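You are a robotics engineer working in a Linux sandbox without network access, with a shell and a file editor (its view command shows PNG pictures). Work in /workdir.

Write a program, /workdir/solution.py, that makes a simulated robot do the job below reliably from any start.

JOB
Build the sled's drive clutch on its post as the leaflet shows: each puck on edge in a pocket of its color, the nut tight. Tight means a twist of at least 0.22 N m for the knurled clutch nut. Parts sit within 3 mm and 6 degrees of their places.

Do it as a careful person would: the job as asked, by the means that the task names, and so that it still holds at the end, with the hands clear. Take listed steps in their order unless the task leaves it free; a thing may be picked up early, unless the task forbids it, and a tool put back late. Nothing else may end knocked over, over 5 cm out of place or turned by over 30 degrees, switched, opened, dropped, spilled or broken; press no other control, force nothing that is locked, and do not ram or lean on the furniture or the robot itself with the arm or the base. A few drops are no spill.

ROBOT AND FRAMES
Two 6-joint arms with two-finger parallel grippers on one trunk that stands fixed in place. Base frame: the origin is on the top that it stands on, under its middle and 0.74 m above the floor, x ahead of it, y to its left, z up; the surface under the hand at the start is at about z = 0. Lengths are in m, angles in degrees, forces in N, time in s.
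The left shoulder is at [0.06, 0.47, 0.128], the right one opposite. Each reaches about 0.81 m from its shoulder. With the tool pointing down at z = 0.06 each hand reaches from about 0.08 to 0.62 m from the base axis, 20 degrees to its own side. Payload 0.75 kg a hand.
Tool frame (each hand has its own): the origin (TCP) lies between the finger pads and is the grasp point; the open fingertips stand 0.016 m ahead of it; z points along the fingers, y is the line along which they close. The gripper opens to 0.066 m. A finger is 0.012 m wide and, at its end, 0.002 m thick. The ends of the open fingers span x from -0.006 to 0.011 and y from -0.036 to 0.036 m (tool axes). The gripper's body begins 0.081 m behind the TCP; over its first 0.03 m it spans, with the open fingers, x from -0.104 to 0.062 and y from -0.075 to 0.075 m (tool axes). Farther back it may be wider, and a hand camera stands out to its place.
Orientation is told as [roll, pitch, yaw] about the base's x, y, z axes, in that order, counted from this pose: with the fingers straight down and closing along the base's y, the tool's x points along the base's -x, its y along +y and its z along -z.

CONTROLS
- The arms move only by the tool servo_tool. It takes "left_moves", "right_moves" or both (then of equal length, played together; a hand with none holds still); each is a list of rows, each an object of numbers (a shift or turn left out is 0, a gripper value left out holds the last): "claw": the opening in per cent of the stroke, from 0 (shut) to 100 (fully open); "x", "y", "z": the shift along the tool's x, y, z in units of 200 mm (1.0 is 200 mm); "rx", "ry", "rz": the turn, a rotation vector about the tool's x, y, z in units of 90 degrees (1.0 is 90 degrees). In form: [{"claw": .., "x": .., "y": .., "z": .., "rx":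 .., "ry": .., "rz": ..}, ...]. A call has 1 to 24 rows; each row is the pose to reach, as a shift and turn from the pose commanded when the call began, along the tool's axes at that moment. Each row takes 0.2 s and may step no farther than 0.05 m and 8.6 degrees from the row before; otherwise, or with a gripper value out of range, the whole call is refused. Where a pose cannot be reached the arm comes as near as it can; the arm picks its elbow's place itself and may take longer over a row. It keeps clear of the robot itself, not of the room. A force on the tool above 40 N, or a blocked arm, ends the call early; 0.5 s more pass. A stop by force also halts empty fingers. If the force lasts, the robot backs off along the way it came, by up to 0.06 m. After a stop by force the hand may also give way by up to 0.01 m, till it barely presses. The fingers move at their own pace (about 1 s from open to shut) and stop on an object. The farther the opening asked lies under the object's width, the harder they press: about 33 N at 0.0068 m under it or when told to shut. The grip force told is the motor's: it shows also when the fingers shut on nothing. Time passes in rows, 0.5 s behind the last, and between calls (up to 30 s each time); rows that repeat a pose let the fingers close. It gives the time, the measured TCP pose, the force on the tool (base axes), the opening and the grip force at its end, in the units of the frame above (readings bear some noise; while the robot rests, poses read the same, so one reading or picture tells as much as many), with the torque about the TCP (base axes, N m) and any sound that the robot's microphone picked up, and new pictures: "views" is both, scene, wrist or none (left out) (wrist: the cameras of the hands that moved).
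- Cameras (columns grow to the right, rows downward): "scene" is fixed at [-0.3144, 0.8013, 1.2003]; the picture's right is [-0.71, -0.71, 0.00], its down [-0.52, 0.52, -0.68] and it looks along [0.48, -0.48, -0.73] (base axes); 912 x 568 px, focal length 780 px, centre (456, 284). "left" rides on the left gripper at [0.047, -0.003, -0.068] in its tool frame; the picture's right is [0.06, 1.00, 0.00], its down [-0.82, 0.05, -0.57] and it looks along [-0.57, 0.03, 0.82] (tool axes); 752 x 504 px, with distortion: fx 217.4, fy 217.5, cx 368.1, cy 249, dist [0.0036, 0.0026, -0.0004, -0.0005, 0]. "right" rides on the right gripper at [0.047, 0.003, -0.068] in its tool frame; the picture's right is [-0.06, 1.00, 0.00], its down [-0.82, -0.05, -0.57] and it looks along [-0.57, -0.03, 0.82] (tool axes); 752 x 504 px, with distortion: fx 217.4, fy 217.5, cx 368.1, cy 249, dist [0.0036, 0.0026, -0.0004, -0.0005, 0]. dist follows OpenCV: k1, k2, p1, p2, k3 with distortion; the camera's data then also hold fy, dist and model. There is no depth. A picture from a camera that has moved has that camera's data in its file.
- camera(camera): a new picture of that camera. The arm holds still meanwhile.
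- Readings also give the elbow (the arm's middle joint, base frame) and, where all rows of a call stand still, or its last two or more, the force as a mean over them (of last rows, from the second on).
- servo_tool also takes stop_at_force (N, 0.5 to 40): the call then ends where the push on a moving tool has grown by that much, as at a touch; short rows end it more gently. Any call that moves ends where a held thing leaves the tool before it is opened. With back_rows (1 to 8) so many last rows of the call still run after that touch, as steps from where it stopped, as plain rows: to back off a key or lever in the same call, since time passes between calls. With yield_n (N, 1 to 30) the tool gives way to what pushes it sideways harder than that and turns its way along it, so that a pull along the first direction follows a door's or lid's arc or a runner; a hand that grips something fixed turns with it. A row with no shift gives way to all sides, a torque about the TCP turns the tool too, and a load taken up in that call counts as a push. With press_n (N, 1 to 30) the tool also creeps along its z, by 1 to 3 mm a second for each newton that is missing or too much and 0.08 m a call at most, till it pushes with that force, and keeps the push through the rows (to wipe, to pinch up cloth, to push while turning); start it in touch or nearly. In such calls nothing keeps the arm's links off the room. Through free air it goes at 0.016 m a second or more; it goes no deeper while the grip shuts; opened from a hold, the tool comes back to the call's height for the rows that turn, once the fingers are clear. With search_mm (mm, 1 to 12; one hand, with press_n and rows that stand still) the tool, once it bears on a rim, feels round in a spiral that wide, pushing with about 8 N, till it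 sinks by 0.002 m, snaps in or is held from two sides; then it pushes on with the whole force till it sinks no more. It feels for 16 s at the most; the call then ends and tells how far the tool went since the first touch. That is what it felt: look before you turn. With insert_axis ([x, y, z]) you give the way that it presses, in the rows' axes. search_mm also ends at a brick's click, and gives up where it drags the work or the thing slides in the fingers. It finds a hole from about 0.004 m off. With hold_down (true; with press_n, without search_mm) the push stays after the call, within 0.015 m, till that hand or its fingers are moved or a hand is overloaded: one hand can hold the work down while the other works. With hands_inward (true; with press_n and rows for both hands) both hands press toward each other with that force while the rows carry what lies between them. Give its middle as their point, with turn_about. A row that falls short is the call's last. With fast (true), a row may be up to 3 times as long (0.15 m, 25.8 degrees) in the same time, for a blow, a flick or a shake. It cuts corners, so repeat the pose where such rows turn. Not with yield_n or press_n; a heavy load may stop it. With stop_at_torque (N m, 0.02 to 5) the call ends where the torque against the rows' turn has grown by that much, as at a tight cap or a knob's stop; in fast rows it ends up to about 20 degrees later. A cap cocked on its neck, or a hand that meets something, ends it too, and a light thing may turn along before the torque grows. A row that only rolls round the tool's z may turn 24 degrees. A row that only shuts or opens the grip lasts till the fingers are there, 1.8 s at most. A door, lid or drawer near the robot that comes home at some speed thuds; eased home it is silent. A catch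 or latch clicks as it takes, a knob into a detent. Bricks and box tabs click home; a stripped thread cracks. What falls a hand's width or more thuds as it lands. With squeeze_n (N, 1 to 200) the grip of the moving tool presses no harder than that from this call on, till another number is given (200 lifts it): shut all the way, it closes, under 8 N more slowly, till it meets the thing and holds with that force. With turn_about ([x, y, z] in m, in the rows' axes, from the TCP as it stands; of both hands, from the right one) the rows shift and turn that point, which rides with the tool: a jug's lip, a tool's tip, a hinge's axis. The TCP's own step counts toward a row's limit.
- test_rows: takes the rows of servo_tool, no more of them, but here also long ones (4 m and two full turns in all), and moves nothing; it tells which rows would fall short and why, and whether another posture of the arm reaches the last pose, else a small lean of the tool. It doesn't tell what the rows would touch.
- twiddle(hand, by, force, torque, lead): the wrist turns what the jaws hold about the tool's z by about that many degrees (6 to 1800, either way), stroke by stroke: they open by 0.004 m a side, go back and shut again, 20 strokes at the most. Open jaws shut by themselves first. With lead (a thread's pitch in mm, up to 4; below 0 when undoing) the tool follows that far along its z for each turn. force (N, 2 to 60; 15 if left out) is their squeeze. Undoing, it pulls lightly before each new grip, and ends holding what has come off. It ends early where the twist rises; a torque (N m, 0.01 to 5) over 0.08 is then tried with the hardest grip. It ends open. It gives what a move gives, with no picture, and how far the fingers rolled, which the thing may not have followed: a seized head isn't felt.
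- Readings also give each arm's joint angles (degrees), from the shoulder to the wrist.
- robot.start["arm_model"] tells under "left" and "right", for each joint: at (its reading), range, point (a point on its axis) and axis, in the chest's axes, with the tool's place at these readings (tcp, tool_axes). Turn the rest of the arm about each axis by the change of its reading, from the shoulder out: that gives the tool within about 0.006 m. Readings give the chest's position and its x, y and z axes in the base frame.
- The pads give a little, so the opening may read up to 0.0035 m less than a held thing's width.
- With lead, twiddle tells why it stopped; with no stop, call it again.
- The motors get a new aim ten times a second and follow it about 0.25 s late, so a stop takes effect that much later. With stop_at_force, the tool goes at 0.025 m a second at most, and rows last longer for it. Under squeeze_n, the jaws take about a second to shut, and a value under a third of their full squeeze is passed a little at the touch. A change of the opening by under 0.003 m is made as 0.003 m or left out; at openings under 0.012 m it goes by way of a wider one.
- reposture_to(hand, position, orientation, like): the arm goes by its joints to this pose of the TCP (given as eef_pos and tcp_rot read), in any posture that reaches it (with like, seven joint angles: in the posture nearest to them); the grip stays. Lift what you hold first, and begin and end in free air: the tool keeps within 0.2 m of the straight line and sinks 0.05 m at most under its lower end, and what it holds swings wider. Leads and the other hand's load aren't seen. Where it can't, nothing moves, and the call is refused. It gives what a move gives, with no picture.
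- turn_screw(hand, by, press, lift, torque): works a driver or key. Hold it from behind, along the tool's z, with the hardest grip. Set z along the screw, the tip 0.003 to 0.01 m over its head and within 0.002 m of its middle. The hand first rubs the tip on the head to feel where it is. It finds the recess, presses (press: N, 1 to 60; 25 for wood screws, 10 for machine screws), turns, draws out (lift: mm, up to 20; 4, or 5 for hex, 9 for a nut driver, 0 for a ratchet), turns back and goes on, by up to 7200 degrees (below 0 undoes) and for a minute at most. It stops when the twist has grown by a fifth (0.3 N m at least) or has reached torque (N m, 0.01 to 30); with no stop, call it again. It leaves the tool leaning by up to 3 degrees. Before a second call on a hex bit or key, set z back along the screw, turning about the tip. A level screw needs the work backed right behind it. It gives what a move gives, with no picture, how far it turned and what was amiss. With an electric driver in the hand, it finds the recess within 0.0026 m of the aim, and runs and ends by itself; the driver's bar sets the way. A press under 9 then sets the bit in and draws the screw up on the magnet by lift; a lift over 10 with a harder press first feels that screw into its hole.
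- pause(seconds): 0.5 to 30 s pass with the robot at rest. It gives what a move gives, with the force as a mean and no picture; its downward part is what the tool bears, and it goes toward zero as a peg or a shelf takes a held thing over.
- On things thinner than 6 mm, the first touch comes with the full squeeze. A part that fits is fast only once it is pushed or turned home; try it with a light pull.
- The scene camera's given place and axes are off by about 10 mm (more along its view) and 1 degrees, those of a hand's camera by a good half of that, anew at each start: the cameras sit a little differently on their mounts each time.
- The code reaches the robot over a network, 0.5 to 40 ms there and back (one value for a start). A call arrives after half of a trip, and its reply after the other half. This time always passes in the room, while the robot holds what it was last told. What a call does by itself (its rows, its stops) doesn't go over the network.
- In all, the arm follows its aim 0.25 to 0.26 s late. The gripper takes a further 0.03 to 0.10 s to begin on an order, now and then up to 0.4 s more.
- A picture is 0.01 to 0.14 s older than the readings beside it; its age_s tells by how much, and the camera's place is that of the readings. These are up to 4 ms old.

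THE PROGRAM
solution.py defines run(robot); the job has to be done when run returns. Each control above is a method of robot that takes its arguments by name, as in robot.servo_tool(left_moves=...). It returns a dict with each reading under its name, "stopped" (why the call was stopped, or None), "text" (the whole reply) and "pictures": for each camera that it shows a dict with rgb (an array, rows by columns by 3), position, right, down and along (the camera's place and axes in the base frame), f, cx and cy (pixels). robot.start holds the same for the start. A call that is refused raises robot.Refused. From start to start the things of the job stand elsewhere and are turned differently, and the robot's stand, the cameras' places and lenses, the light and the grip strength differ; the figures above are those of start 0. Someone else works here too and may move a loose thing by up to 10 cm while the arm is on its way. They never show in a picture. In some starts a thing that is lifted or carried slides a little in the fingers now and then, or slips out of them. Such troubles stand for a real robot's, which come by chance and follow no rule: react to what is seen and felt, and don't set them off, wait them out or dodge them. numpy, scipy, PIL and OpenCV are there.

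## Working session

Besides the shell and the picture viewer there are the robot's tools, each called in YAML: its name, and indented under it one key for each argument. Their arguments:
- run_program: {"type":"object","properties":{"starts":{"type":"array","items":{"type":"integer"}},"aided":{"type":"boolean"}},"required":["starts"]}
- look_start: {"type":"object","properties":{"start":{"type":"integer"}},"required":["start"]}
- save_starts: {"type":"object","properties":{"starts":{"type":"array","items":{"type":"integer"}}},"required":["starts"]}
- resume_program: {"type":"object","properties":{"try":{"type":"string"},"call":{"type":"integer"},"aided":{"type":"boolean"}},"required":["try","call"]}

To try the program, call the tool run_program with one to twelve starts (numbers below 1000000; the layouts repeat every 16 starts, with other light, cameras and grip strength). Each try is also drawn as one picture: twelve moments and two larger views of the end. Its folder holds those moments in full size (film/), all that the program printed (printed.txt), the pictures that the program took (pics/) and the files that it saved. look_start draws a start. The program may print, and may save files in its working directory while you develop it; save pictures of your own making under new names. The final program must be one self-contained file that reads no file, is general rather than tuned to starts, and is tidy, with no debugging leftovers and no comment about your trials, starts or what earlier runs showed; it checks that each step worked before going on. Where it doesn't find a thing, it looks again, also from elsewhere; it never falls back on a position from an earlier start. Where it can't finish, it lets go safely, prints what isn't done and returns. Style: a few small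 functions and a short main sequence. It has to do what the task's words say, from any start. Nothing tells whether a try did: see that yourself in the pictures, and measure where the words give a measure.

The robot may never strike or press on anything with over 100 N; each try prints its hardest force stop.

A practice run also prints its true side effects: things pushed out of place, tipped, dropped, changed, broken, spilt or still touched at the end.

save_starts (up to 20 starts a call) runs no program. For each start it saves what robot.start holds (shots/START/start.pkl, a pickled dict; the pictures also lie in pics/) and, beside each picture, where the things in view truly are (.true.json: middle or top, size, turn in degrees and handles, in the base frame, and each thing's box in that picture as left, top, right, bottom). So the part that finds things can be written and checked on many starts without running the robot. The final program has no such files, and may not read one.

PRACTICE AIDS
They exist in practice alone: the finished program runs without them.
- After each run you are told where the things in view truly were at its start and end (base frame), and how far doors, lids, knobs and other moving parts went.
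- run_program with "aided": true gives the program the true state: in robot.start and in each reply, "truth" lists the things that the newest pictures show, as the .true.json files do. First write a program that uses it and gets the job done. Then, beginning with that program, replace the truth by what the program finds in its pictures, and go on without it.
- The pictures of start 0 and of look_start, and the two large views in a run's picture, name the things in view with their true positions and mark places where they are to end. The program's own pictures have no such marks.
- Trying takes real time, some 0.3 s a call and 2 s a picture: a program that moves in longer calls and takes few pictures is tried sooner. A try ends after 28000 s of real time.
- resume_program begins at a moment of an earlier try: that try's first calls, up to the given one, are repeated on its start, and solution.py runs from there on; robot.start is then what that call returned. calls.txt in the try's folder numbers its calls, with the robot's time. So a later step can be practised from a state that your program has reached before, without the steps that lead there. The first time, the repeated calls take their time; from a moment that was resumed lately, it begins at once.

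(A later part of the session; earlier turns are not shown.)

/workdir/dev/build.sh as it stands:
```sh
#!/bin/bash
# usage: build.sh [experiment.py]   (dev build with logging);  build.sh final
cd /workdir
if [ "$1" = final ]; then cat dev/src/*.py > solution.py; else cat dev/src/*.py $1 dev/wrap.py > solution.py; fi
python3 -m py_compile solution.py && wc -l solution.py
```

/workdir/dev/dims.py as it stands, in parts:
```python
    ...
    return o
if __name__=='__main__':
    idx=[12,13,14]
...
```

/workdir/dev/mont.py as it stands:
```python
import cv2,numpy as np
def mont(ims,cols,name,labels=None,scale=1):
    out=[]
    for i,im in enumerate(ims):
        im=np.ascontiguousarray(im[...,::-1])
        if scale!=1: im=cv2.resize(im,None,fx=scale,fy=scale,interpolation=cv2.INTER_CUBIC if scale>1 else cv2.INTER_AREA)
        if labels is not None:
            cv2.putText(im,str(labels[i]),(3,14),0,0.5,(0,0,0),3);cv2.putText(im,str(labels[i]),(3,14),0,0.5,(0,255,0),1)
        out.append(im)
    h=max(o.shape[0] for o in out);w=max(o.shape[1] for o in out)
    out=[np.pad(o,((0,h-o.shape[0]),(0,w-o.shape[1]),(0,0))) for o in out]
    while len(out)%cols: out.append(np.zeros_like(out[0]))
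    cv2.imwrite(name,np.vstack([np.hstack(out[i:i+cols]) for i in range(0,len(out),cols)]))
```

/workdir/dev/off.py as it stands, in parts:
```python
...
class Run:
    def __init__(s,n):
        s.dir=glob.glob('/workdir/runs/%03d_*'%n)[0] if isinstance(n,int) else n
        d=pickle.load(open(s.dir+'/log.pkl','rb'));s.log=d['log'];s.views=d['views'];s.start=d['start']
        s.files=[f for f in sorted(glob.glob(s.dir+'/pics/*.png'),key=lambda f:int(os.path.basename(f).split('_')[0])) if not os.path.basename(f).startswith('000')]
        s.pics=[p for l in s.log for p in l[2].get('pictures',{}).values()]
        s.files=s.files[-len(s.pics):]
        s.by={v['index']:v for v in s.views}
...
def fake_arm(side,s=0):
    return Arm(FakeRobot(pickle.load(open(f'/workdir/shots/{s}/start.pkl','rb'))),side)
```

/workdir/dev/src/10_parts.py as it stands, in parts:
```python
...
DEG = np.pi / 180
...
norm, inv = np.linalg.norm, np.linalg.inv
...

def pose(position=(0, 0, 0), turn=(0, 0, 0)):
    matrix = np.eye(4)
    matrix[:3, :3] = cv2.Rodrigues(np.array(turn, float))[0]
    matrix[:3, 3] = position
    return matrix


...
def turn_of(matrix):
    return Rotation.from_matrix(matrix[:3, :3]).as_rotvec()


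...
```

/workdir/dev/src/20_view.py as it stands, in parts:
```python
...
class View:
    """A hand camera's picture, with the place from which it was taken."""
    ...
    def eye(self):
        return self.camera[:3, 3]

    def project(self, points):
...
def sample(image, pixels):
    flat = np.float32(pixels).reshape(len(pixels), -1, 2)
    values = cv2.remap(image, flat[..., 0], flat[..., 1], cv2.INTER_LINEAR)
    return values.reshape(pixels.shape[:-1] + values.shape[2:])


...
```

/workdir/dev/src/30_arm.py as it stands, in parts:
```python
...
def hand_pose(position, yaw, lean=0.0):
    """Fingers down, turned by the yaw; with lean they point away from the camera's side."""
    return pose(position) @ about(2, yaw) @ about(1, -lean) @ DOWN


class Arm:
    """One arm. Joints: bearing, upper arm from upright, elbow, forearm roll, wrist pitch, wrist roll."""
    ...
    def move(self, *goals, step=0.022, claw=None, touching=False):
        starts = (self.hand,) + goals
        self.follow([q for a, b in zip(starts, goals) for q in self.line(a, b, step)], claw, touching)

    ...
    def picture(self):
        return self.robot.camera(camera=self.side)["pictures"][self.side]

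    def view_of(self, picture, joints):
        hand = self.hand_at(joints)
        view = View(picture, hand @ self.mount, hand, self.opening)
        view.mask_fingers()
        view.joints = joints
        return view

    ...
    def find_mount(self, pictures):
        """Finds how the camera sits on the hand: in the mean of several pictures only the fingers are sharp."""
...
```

View /workdir/v/a.png

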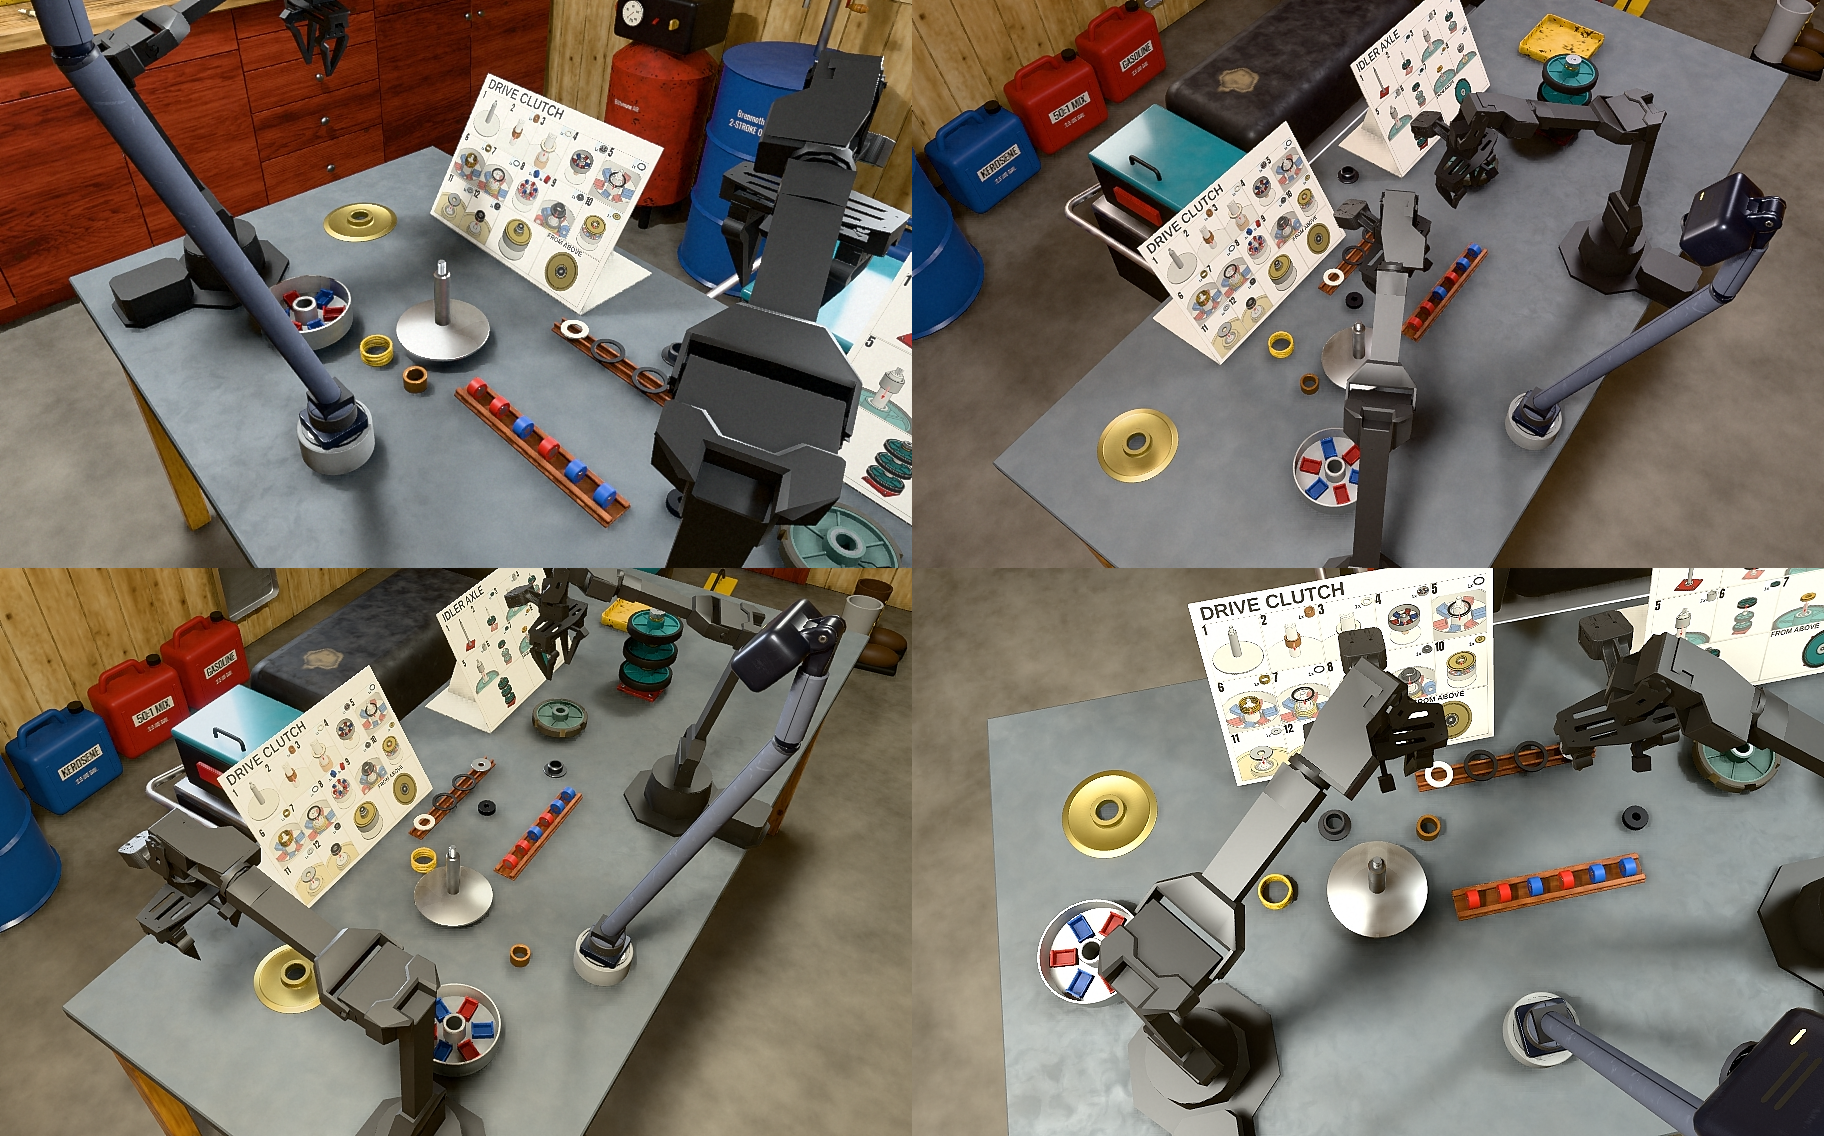

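```bash
cd /workdir/dev; cat > t6.py <<'E'
from off import *
def cam(p):
    C=pose(p['position']);C[:3,:3]=np.c_[p['right'],p['down'],p['along']];return C
def rect(v,x0,x1,y0,y1,res,z=0):
    X,Y=np.meshgrid(np.arange(x1,x0,-res),np.arange(y1,y0,-res),indexing='ij')
    uv=v.project(np.stack([X,Y,0*X+z],-1));im=sample(np.float32(v.rgb),uv).astype(np.uint8)
    im=np.ascontiguousarray(im)
    for x in np.arange(-.1,1,.1):
        r=int(round((x1-x)/res))
        if 0<=r<len(im): im[r,::4]=(0,255,0);cv2.putText(im,'%.1f'%x,(0,r),0,.35,(0,255,0))
    for y in np.arange(-1,1,.1):
        c=int(round((y1-y)/res))
        if 0<=c<im.shape[1]: im[::4,c]=(0,255,0);cv2.putText(im,'%.1f'%y,(c,10),0,.35,(0,255,0))
    return im
if __name__=='__main__':
  ims=[]
  for s in (12,13,0,8,3,9):
    p=pickle.load(open(f'/workdir/shots/{s}/start.pkl','rb'))['pictures']['scene'];v=View(p,cam(p),np.eye(4),0);v.rgb=p['rgb']
    ims.append(rect(v,-.1,.85,-1,.75,.002))
  mont(ims,2,'/workdir/v/a.png',labels=[12,13,0,8,3,9])
E
python3 t6.py
```

```text
(no output)
```

View /workdir/v/a.png

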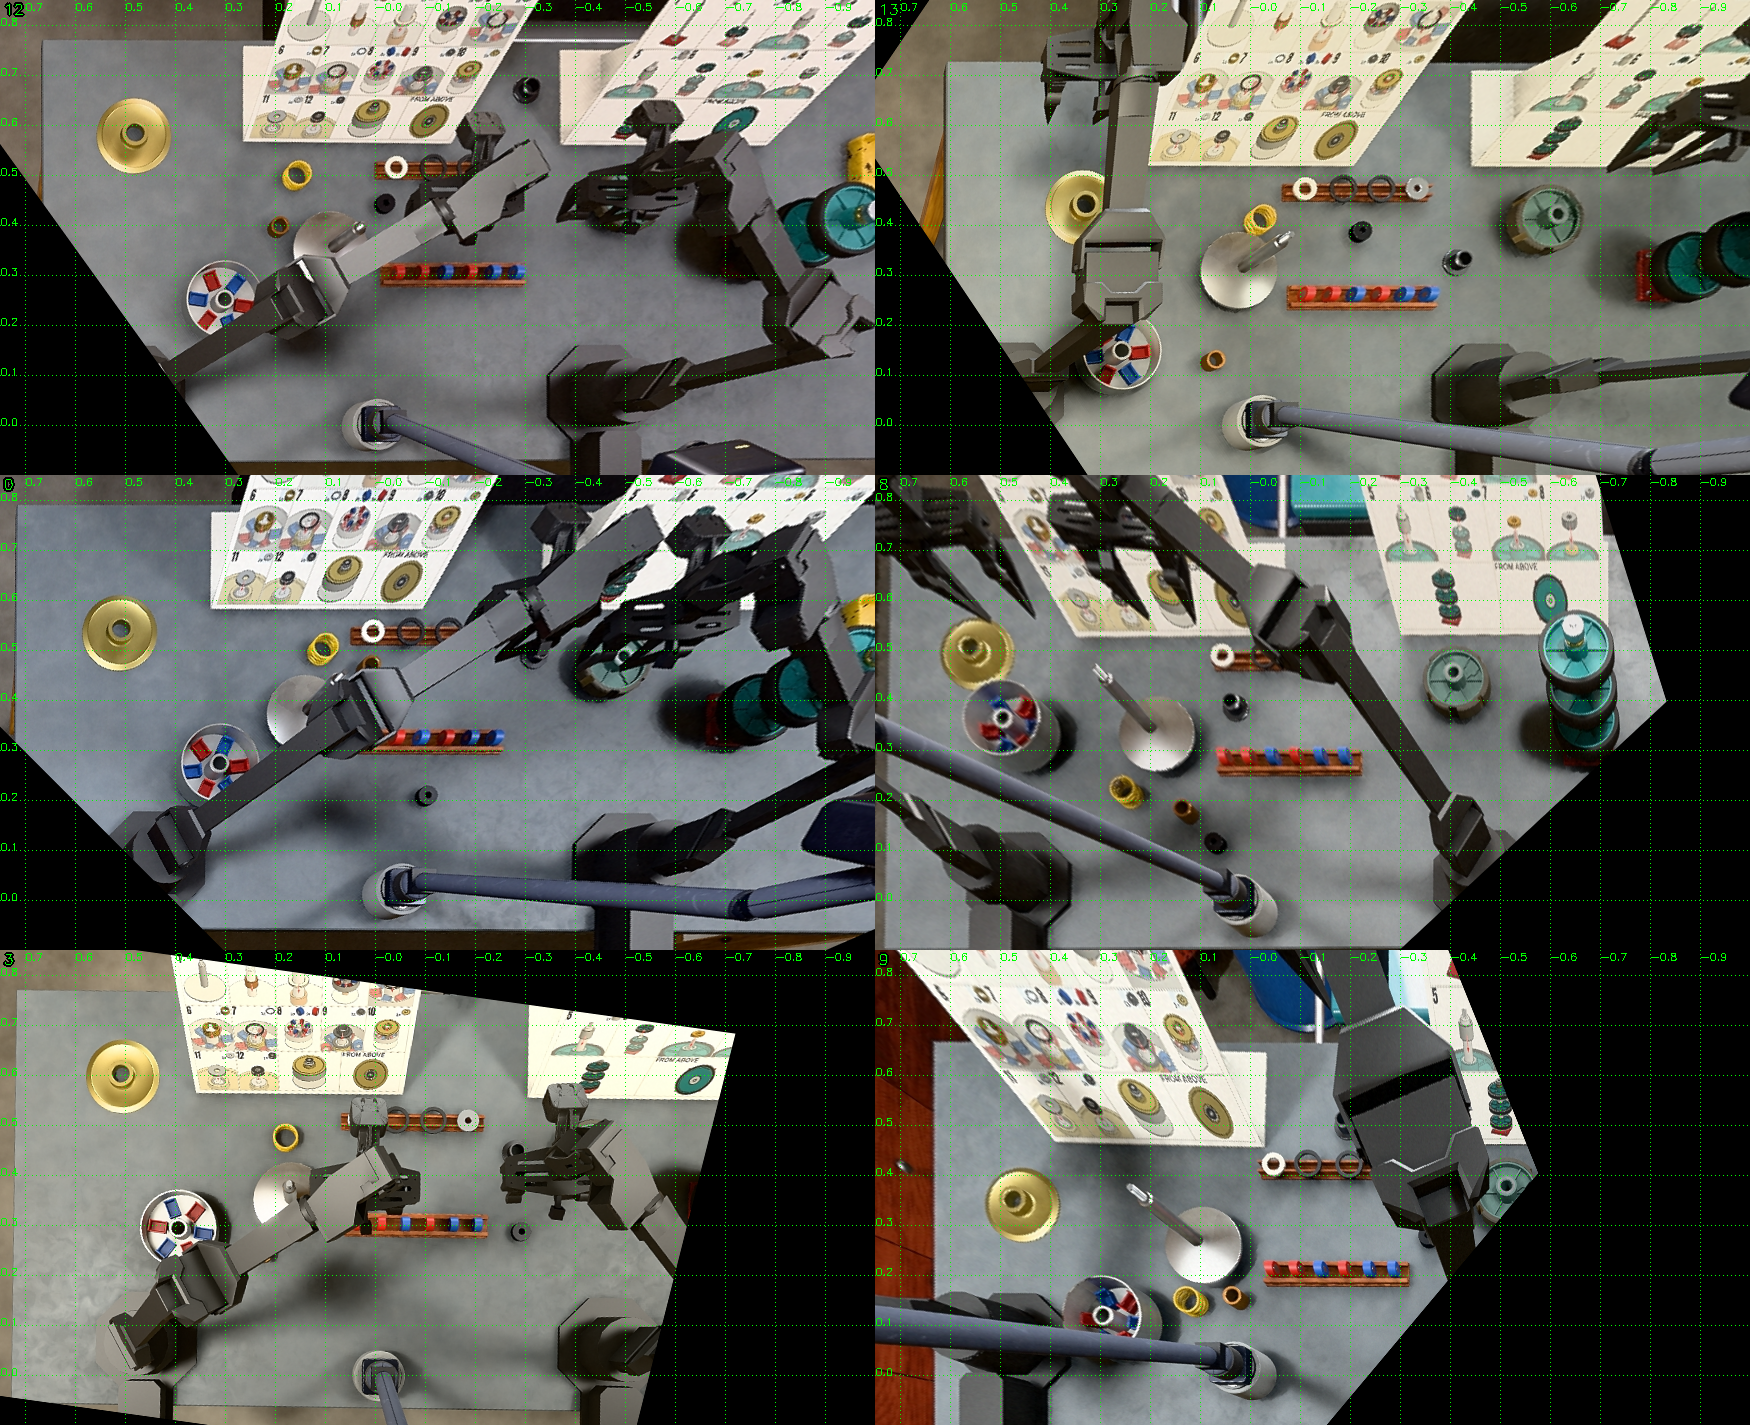

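```bash
cd /workdir
python3 - <<'E'
import pickle
for s in range(16):
    d=pickle.load(open(f'shots/{s}/start.pkl','rb'));print(s,d['left_eef_pos'],d['left_tcp_rot'],d['right_eef_pos'],d['right_tcp_rot'])
E
cat > dev/exp4.py <<'E'

SURVEY = {"left": [(0.20, 0.50, 0, 0), (0.40, 0.50, 0, 15), (0.38, 0.20, 0, 15), (0.28, 0.18, 0, 0), (0.15, 0.18, 0, 0)],
          "right": [(0.38, -0.36, 0, 25), (0.38, -0.15, 0, 15), (0.28, -0.13, 0, 0), (0.15, -0.18, 0, 0), (0.27, -0.36, 0, 0)]}
def run(robot):
    L, R = Arm(robot,'left'), Arm(robot,'right')
    L.move(hand_pose((.25,.45,.28),0))
    for arm in (R,L):
        arm.move(hand_pose((.25,arm.shoulder[1]*.9,.28),0));shots=[]
        for x,y,yaw,lean in SURVEY[arm.side]:
            arm.move(hand_pose((x,y,.22),yaw*DEG,lean*DEG)); shots.append((arm.picture(),arm.joints))
        m0=arm.mount;arm.find_mount([s[0] for s in shots]);print('mount',(inv(m0)@arm.mount)[:3,3]*1000,turn_of(inv(m0)@arm.mount)/DEG)
        for s in shots: arm.view_of(*s)
        arm.move(hand_pose((.25,arm.shoulder[1]*.9,.28),0))
E
dev/build.sh dev/exp4.py
```

```text
0 [0.2837, 0.0633, 0.3064] [0.7, 0.3, -0.1] [0.266, -0.1157, 0.307] [-0.6, 0.3, 0.0]
1 [0.397, 0.4706, 0.3049] [-0.1, 0.5, 0.0] [0.2697, -0.2291, 0.309] [-0.3, 0.4, 0.2]
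2 [0.2625, 0.1244, 0.307] [0.7, 0.3, -0.1] [0.3107, -0.1705, 0.3078] [-0.6, 0.4, 0.1]
3 [0.2814, 0.071, 0.3069] [0.7, 0.4, 0.0] [0.2989, -0.1906, 0.3079] [-0.5, 0.4, 0.1]
4 [0.2623, 0.1236, 0.3078] [0.6, 0.3, -0.1] [0.2704, -0.1061, 0.3079] [-0.5, 0.3, 0.1]
5 [0.3085, 0.1752, 0.3082] [0.5, 0.4, 0.0] [0.2846, -0.0583, 0.3068] [-0.6, 0.3, 0.1]
6 [0.3076, 0.177, 0.3079] [0.5, 0.3, 0.0] [0.2698, -0.1054, 0.3072] [-0.5, 0.4, 0.2]
7 [0.2636, 0.1216, 0.3079] [0.6, 0.3, 0.0] [0.2768, -0.0877, 0.3073] [-0.5, 0.3, 0.0]
8 [0.2553, 0.1389, 0.3308] [0.6, 0.2, 0.1] [0.2784, -0.0836, 0.3072] [-0.7, 0.2, 0.1]
9 [0.3006, 0.4699, 0.3403] [0.1, 0.3, 0.0] [0.3067, -0.3731, 0.3433] [-0.2, 0.3, 0.1]
10 [0.3073, 0.2848, 0.3081] [0.4, 0.5, 0.0] [0.3007, -0.47, 0.3262] [-0.1, 0.3, -0.1]
11 [0.2812, 0.0733, 0.3062] [0.7, 0.4, 0.0] [0.2862, -0.2079, 0.3083] [-0.3, 0.5, 0.2]
12 [0.2843, 0.0624, 0.3065] [0.7, 0.3, 0.0] [0.3016, -0.1856, 0.3081] [-0.5, 0.3, 0.0]
13 [0.3967, 0.4709, 0.3055] [0.1, 0.5, -0.1] [0.323, -0.3595, 0.3094] [-0.1, 0.4, 0.1]
14 [0.2753, 0.2233, 0.3436] [0.4, 0.4, 0.0] [0.3005, -0.47, 0.3264] [0.0, 0.3, 0.1]
15 [0.3083, 0.1753, 0.3087] [0.4, 0.1, 0.1] [0.2739, -0.0961, 0.3076] [-0.6, 0.3, 0.1]
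526 solution.py
```

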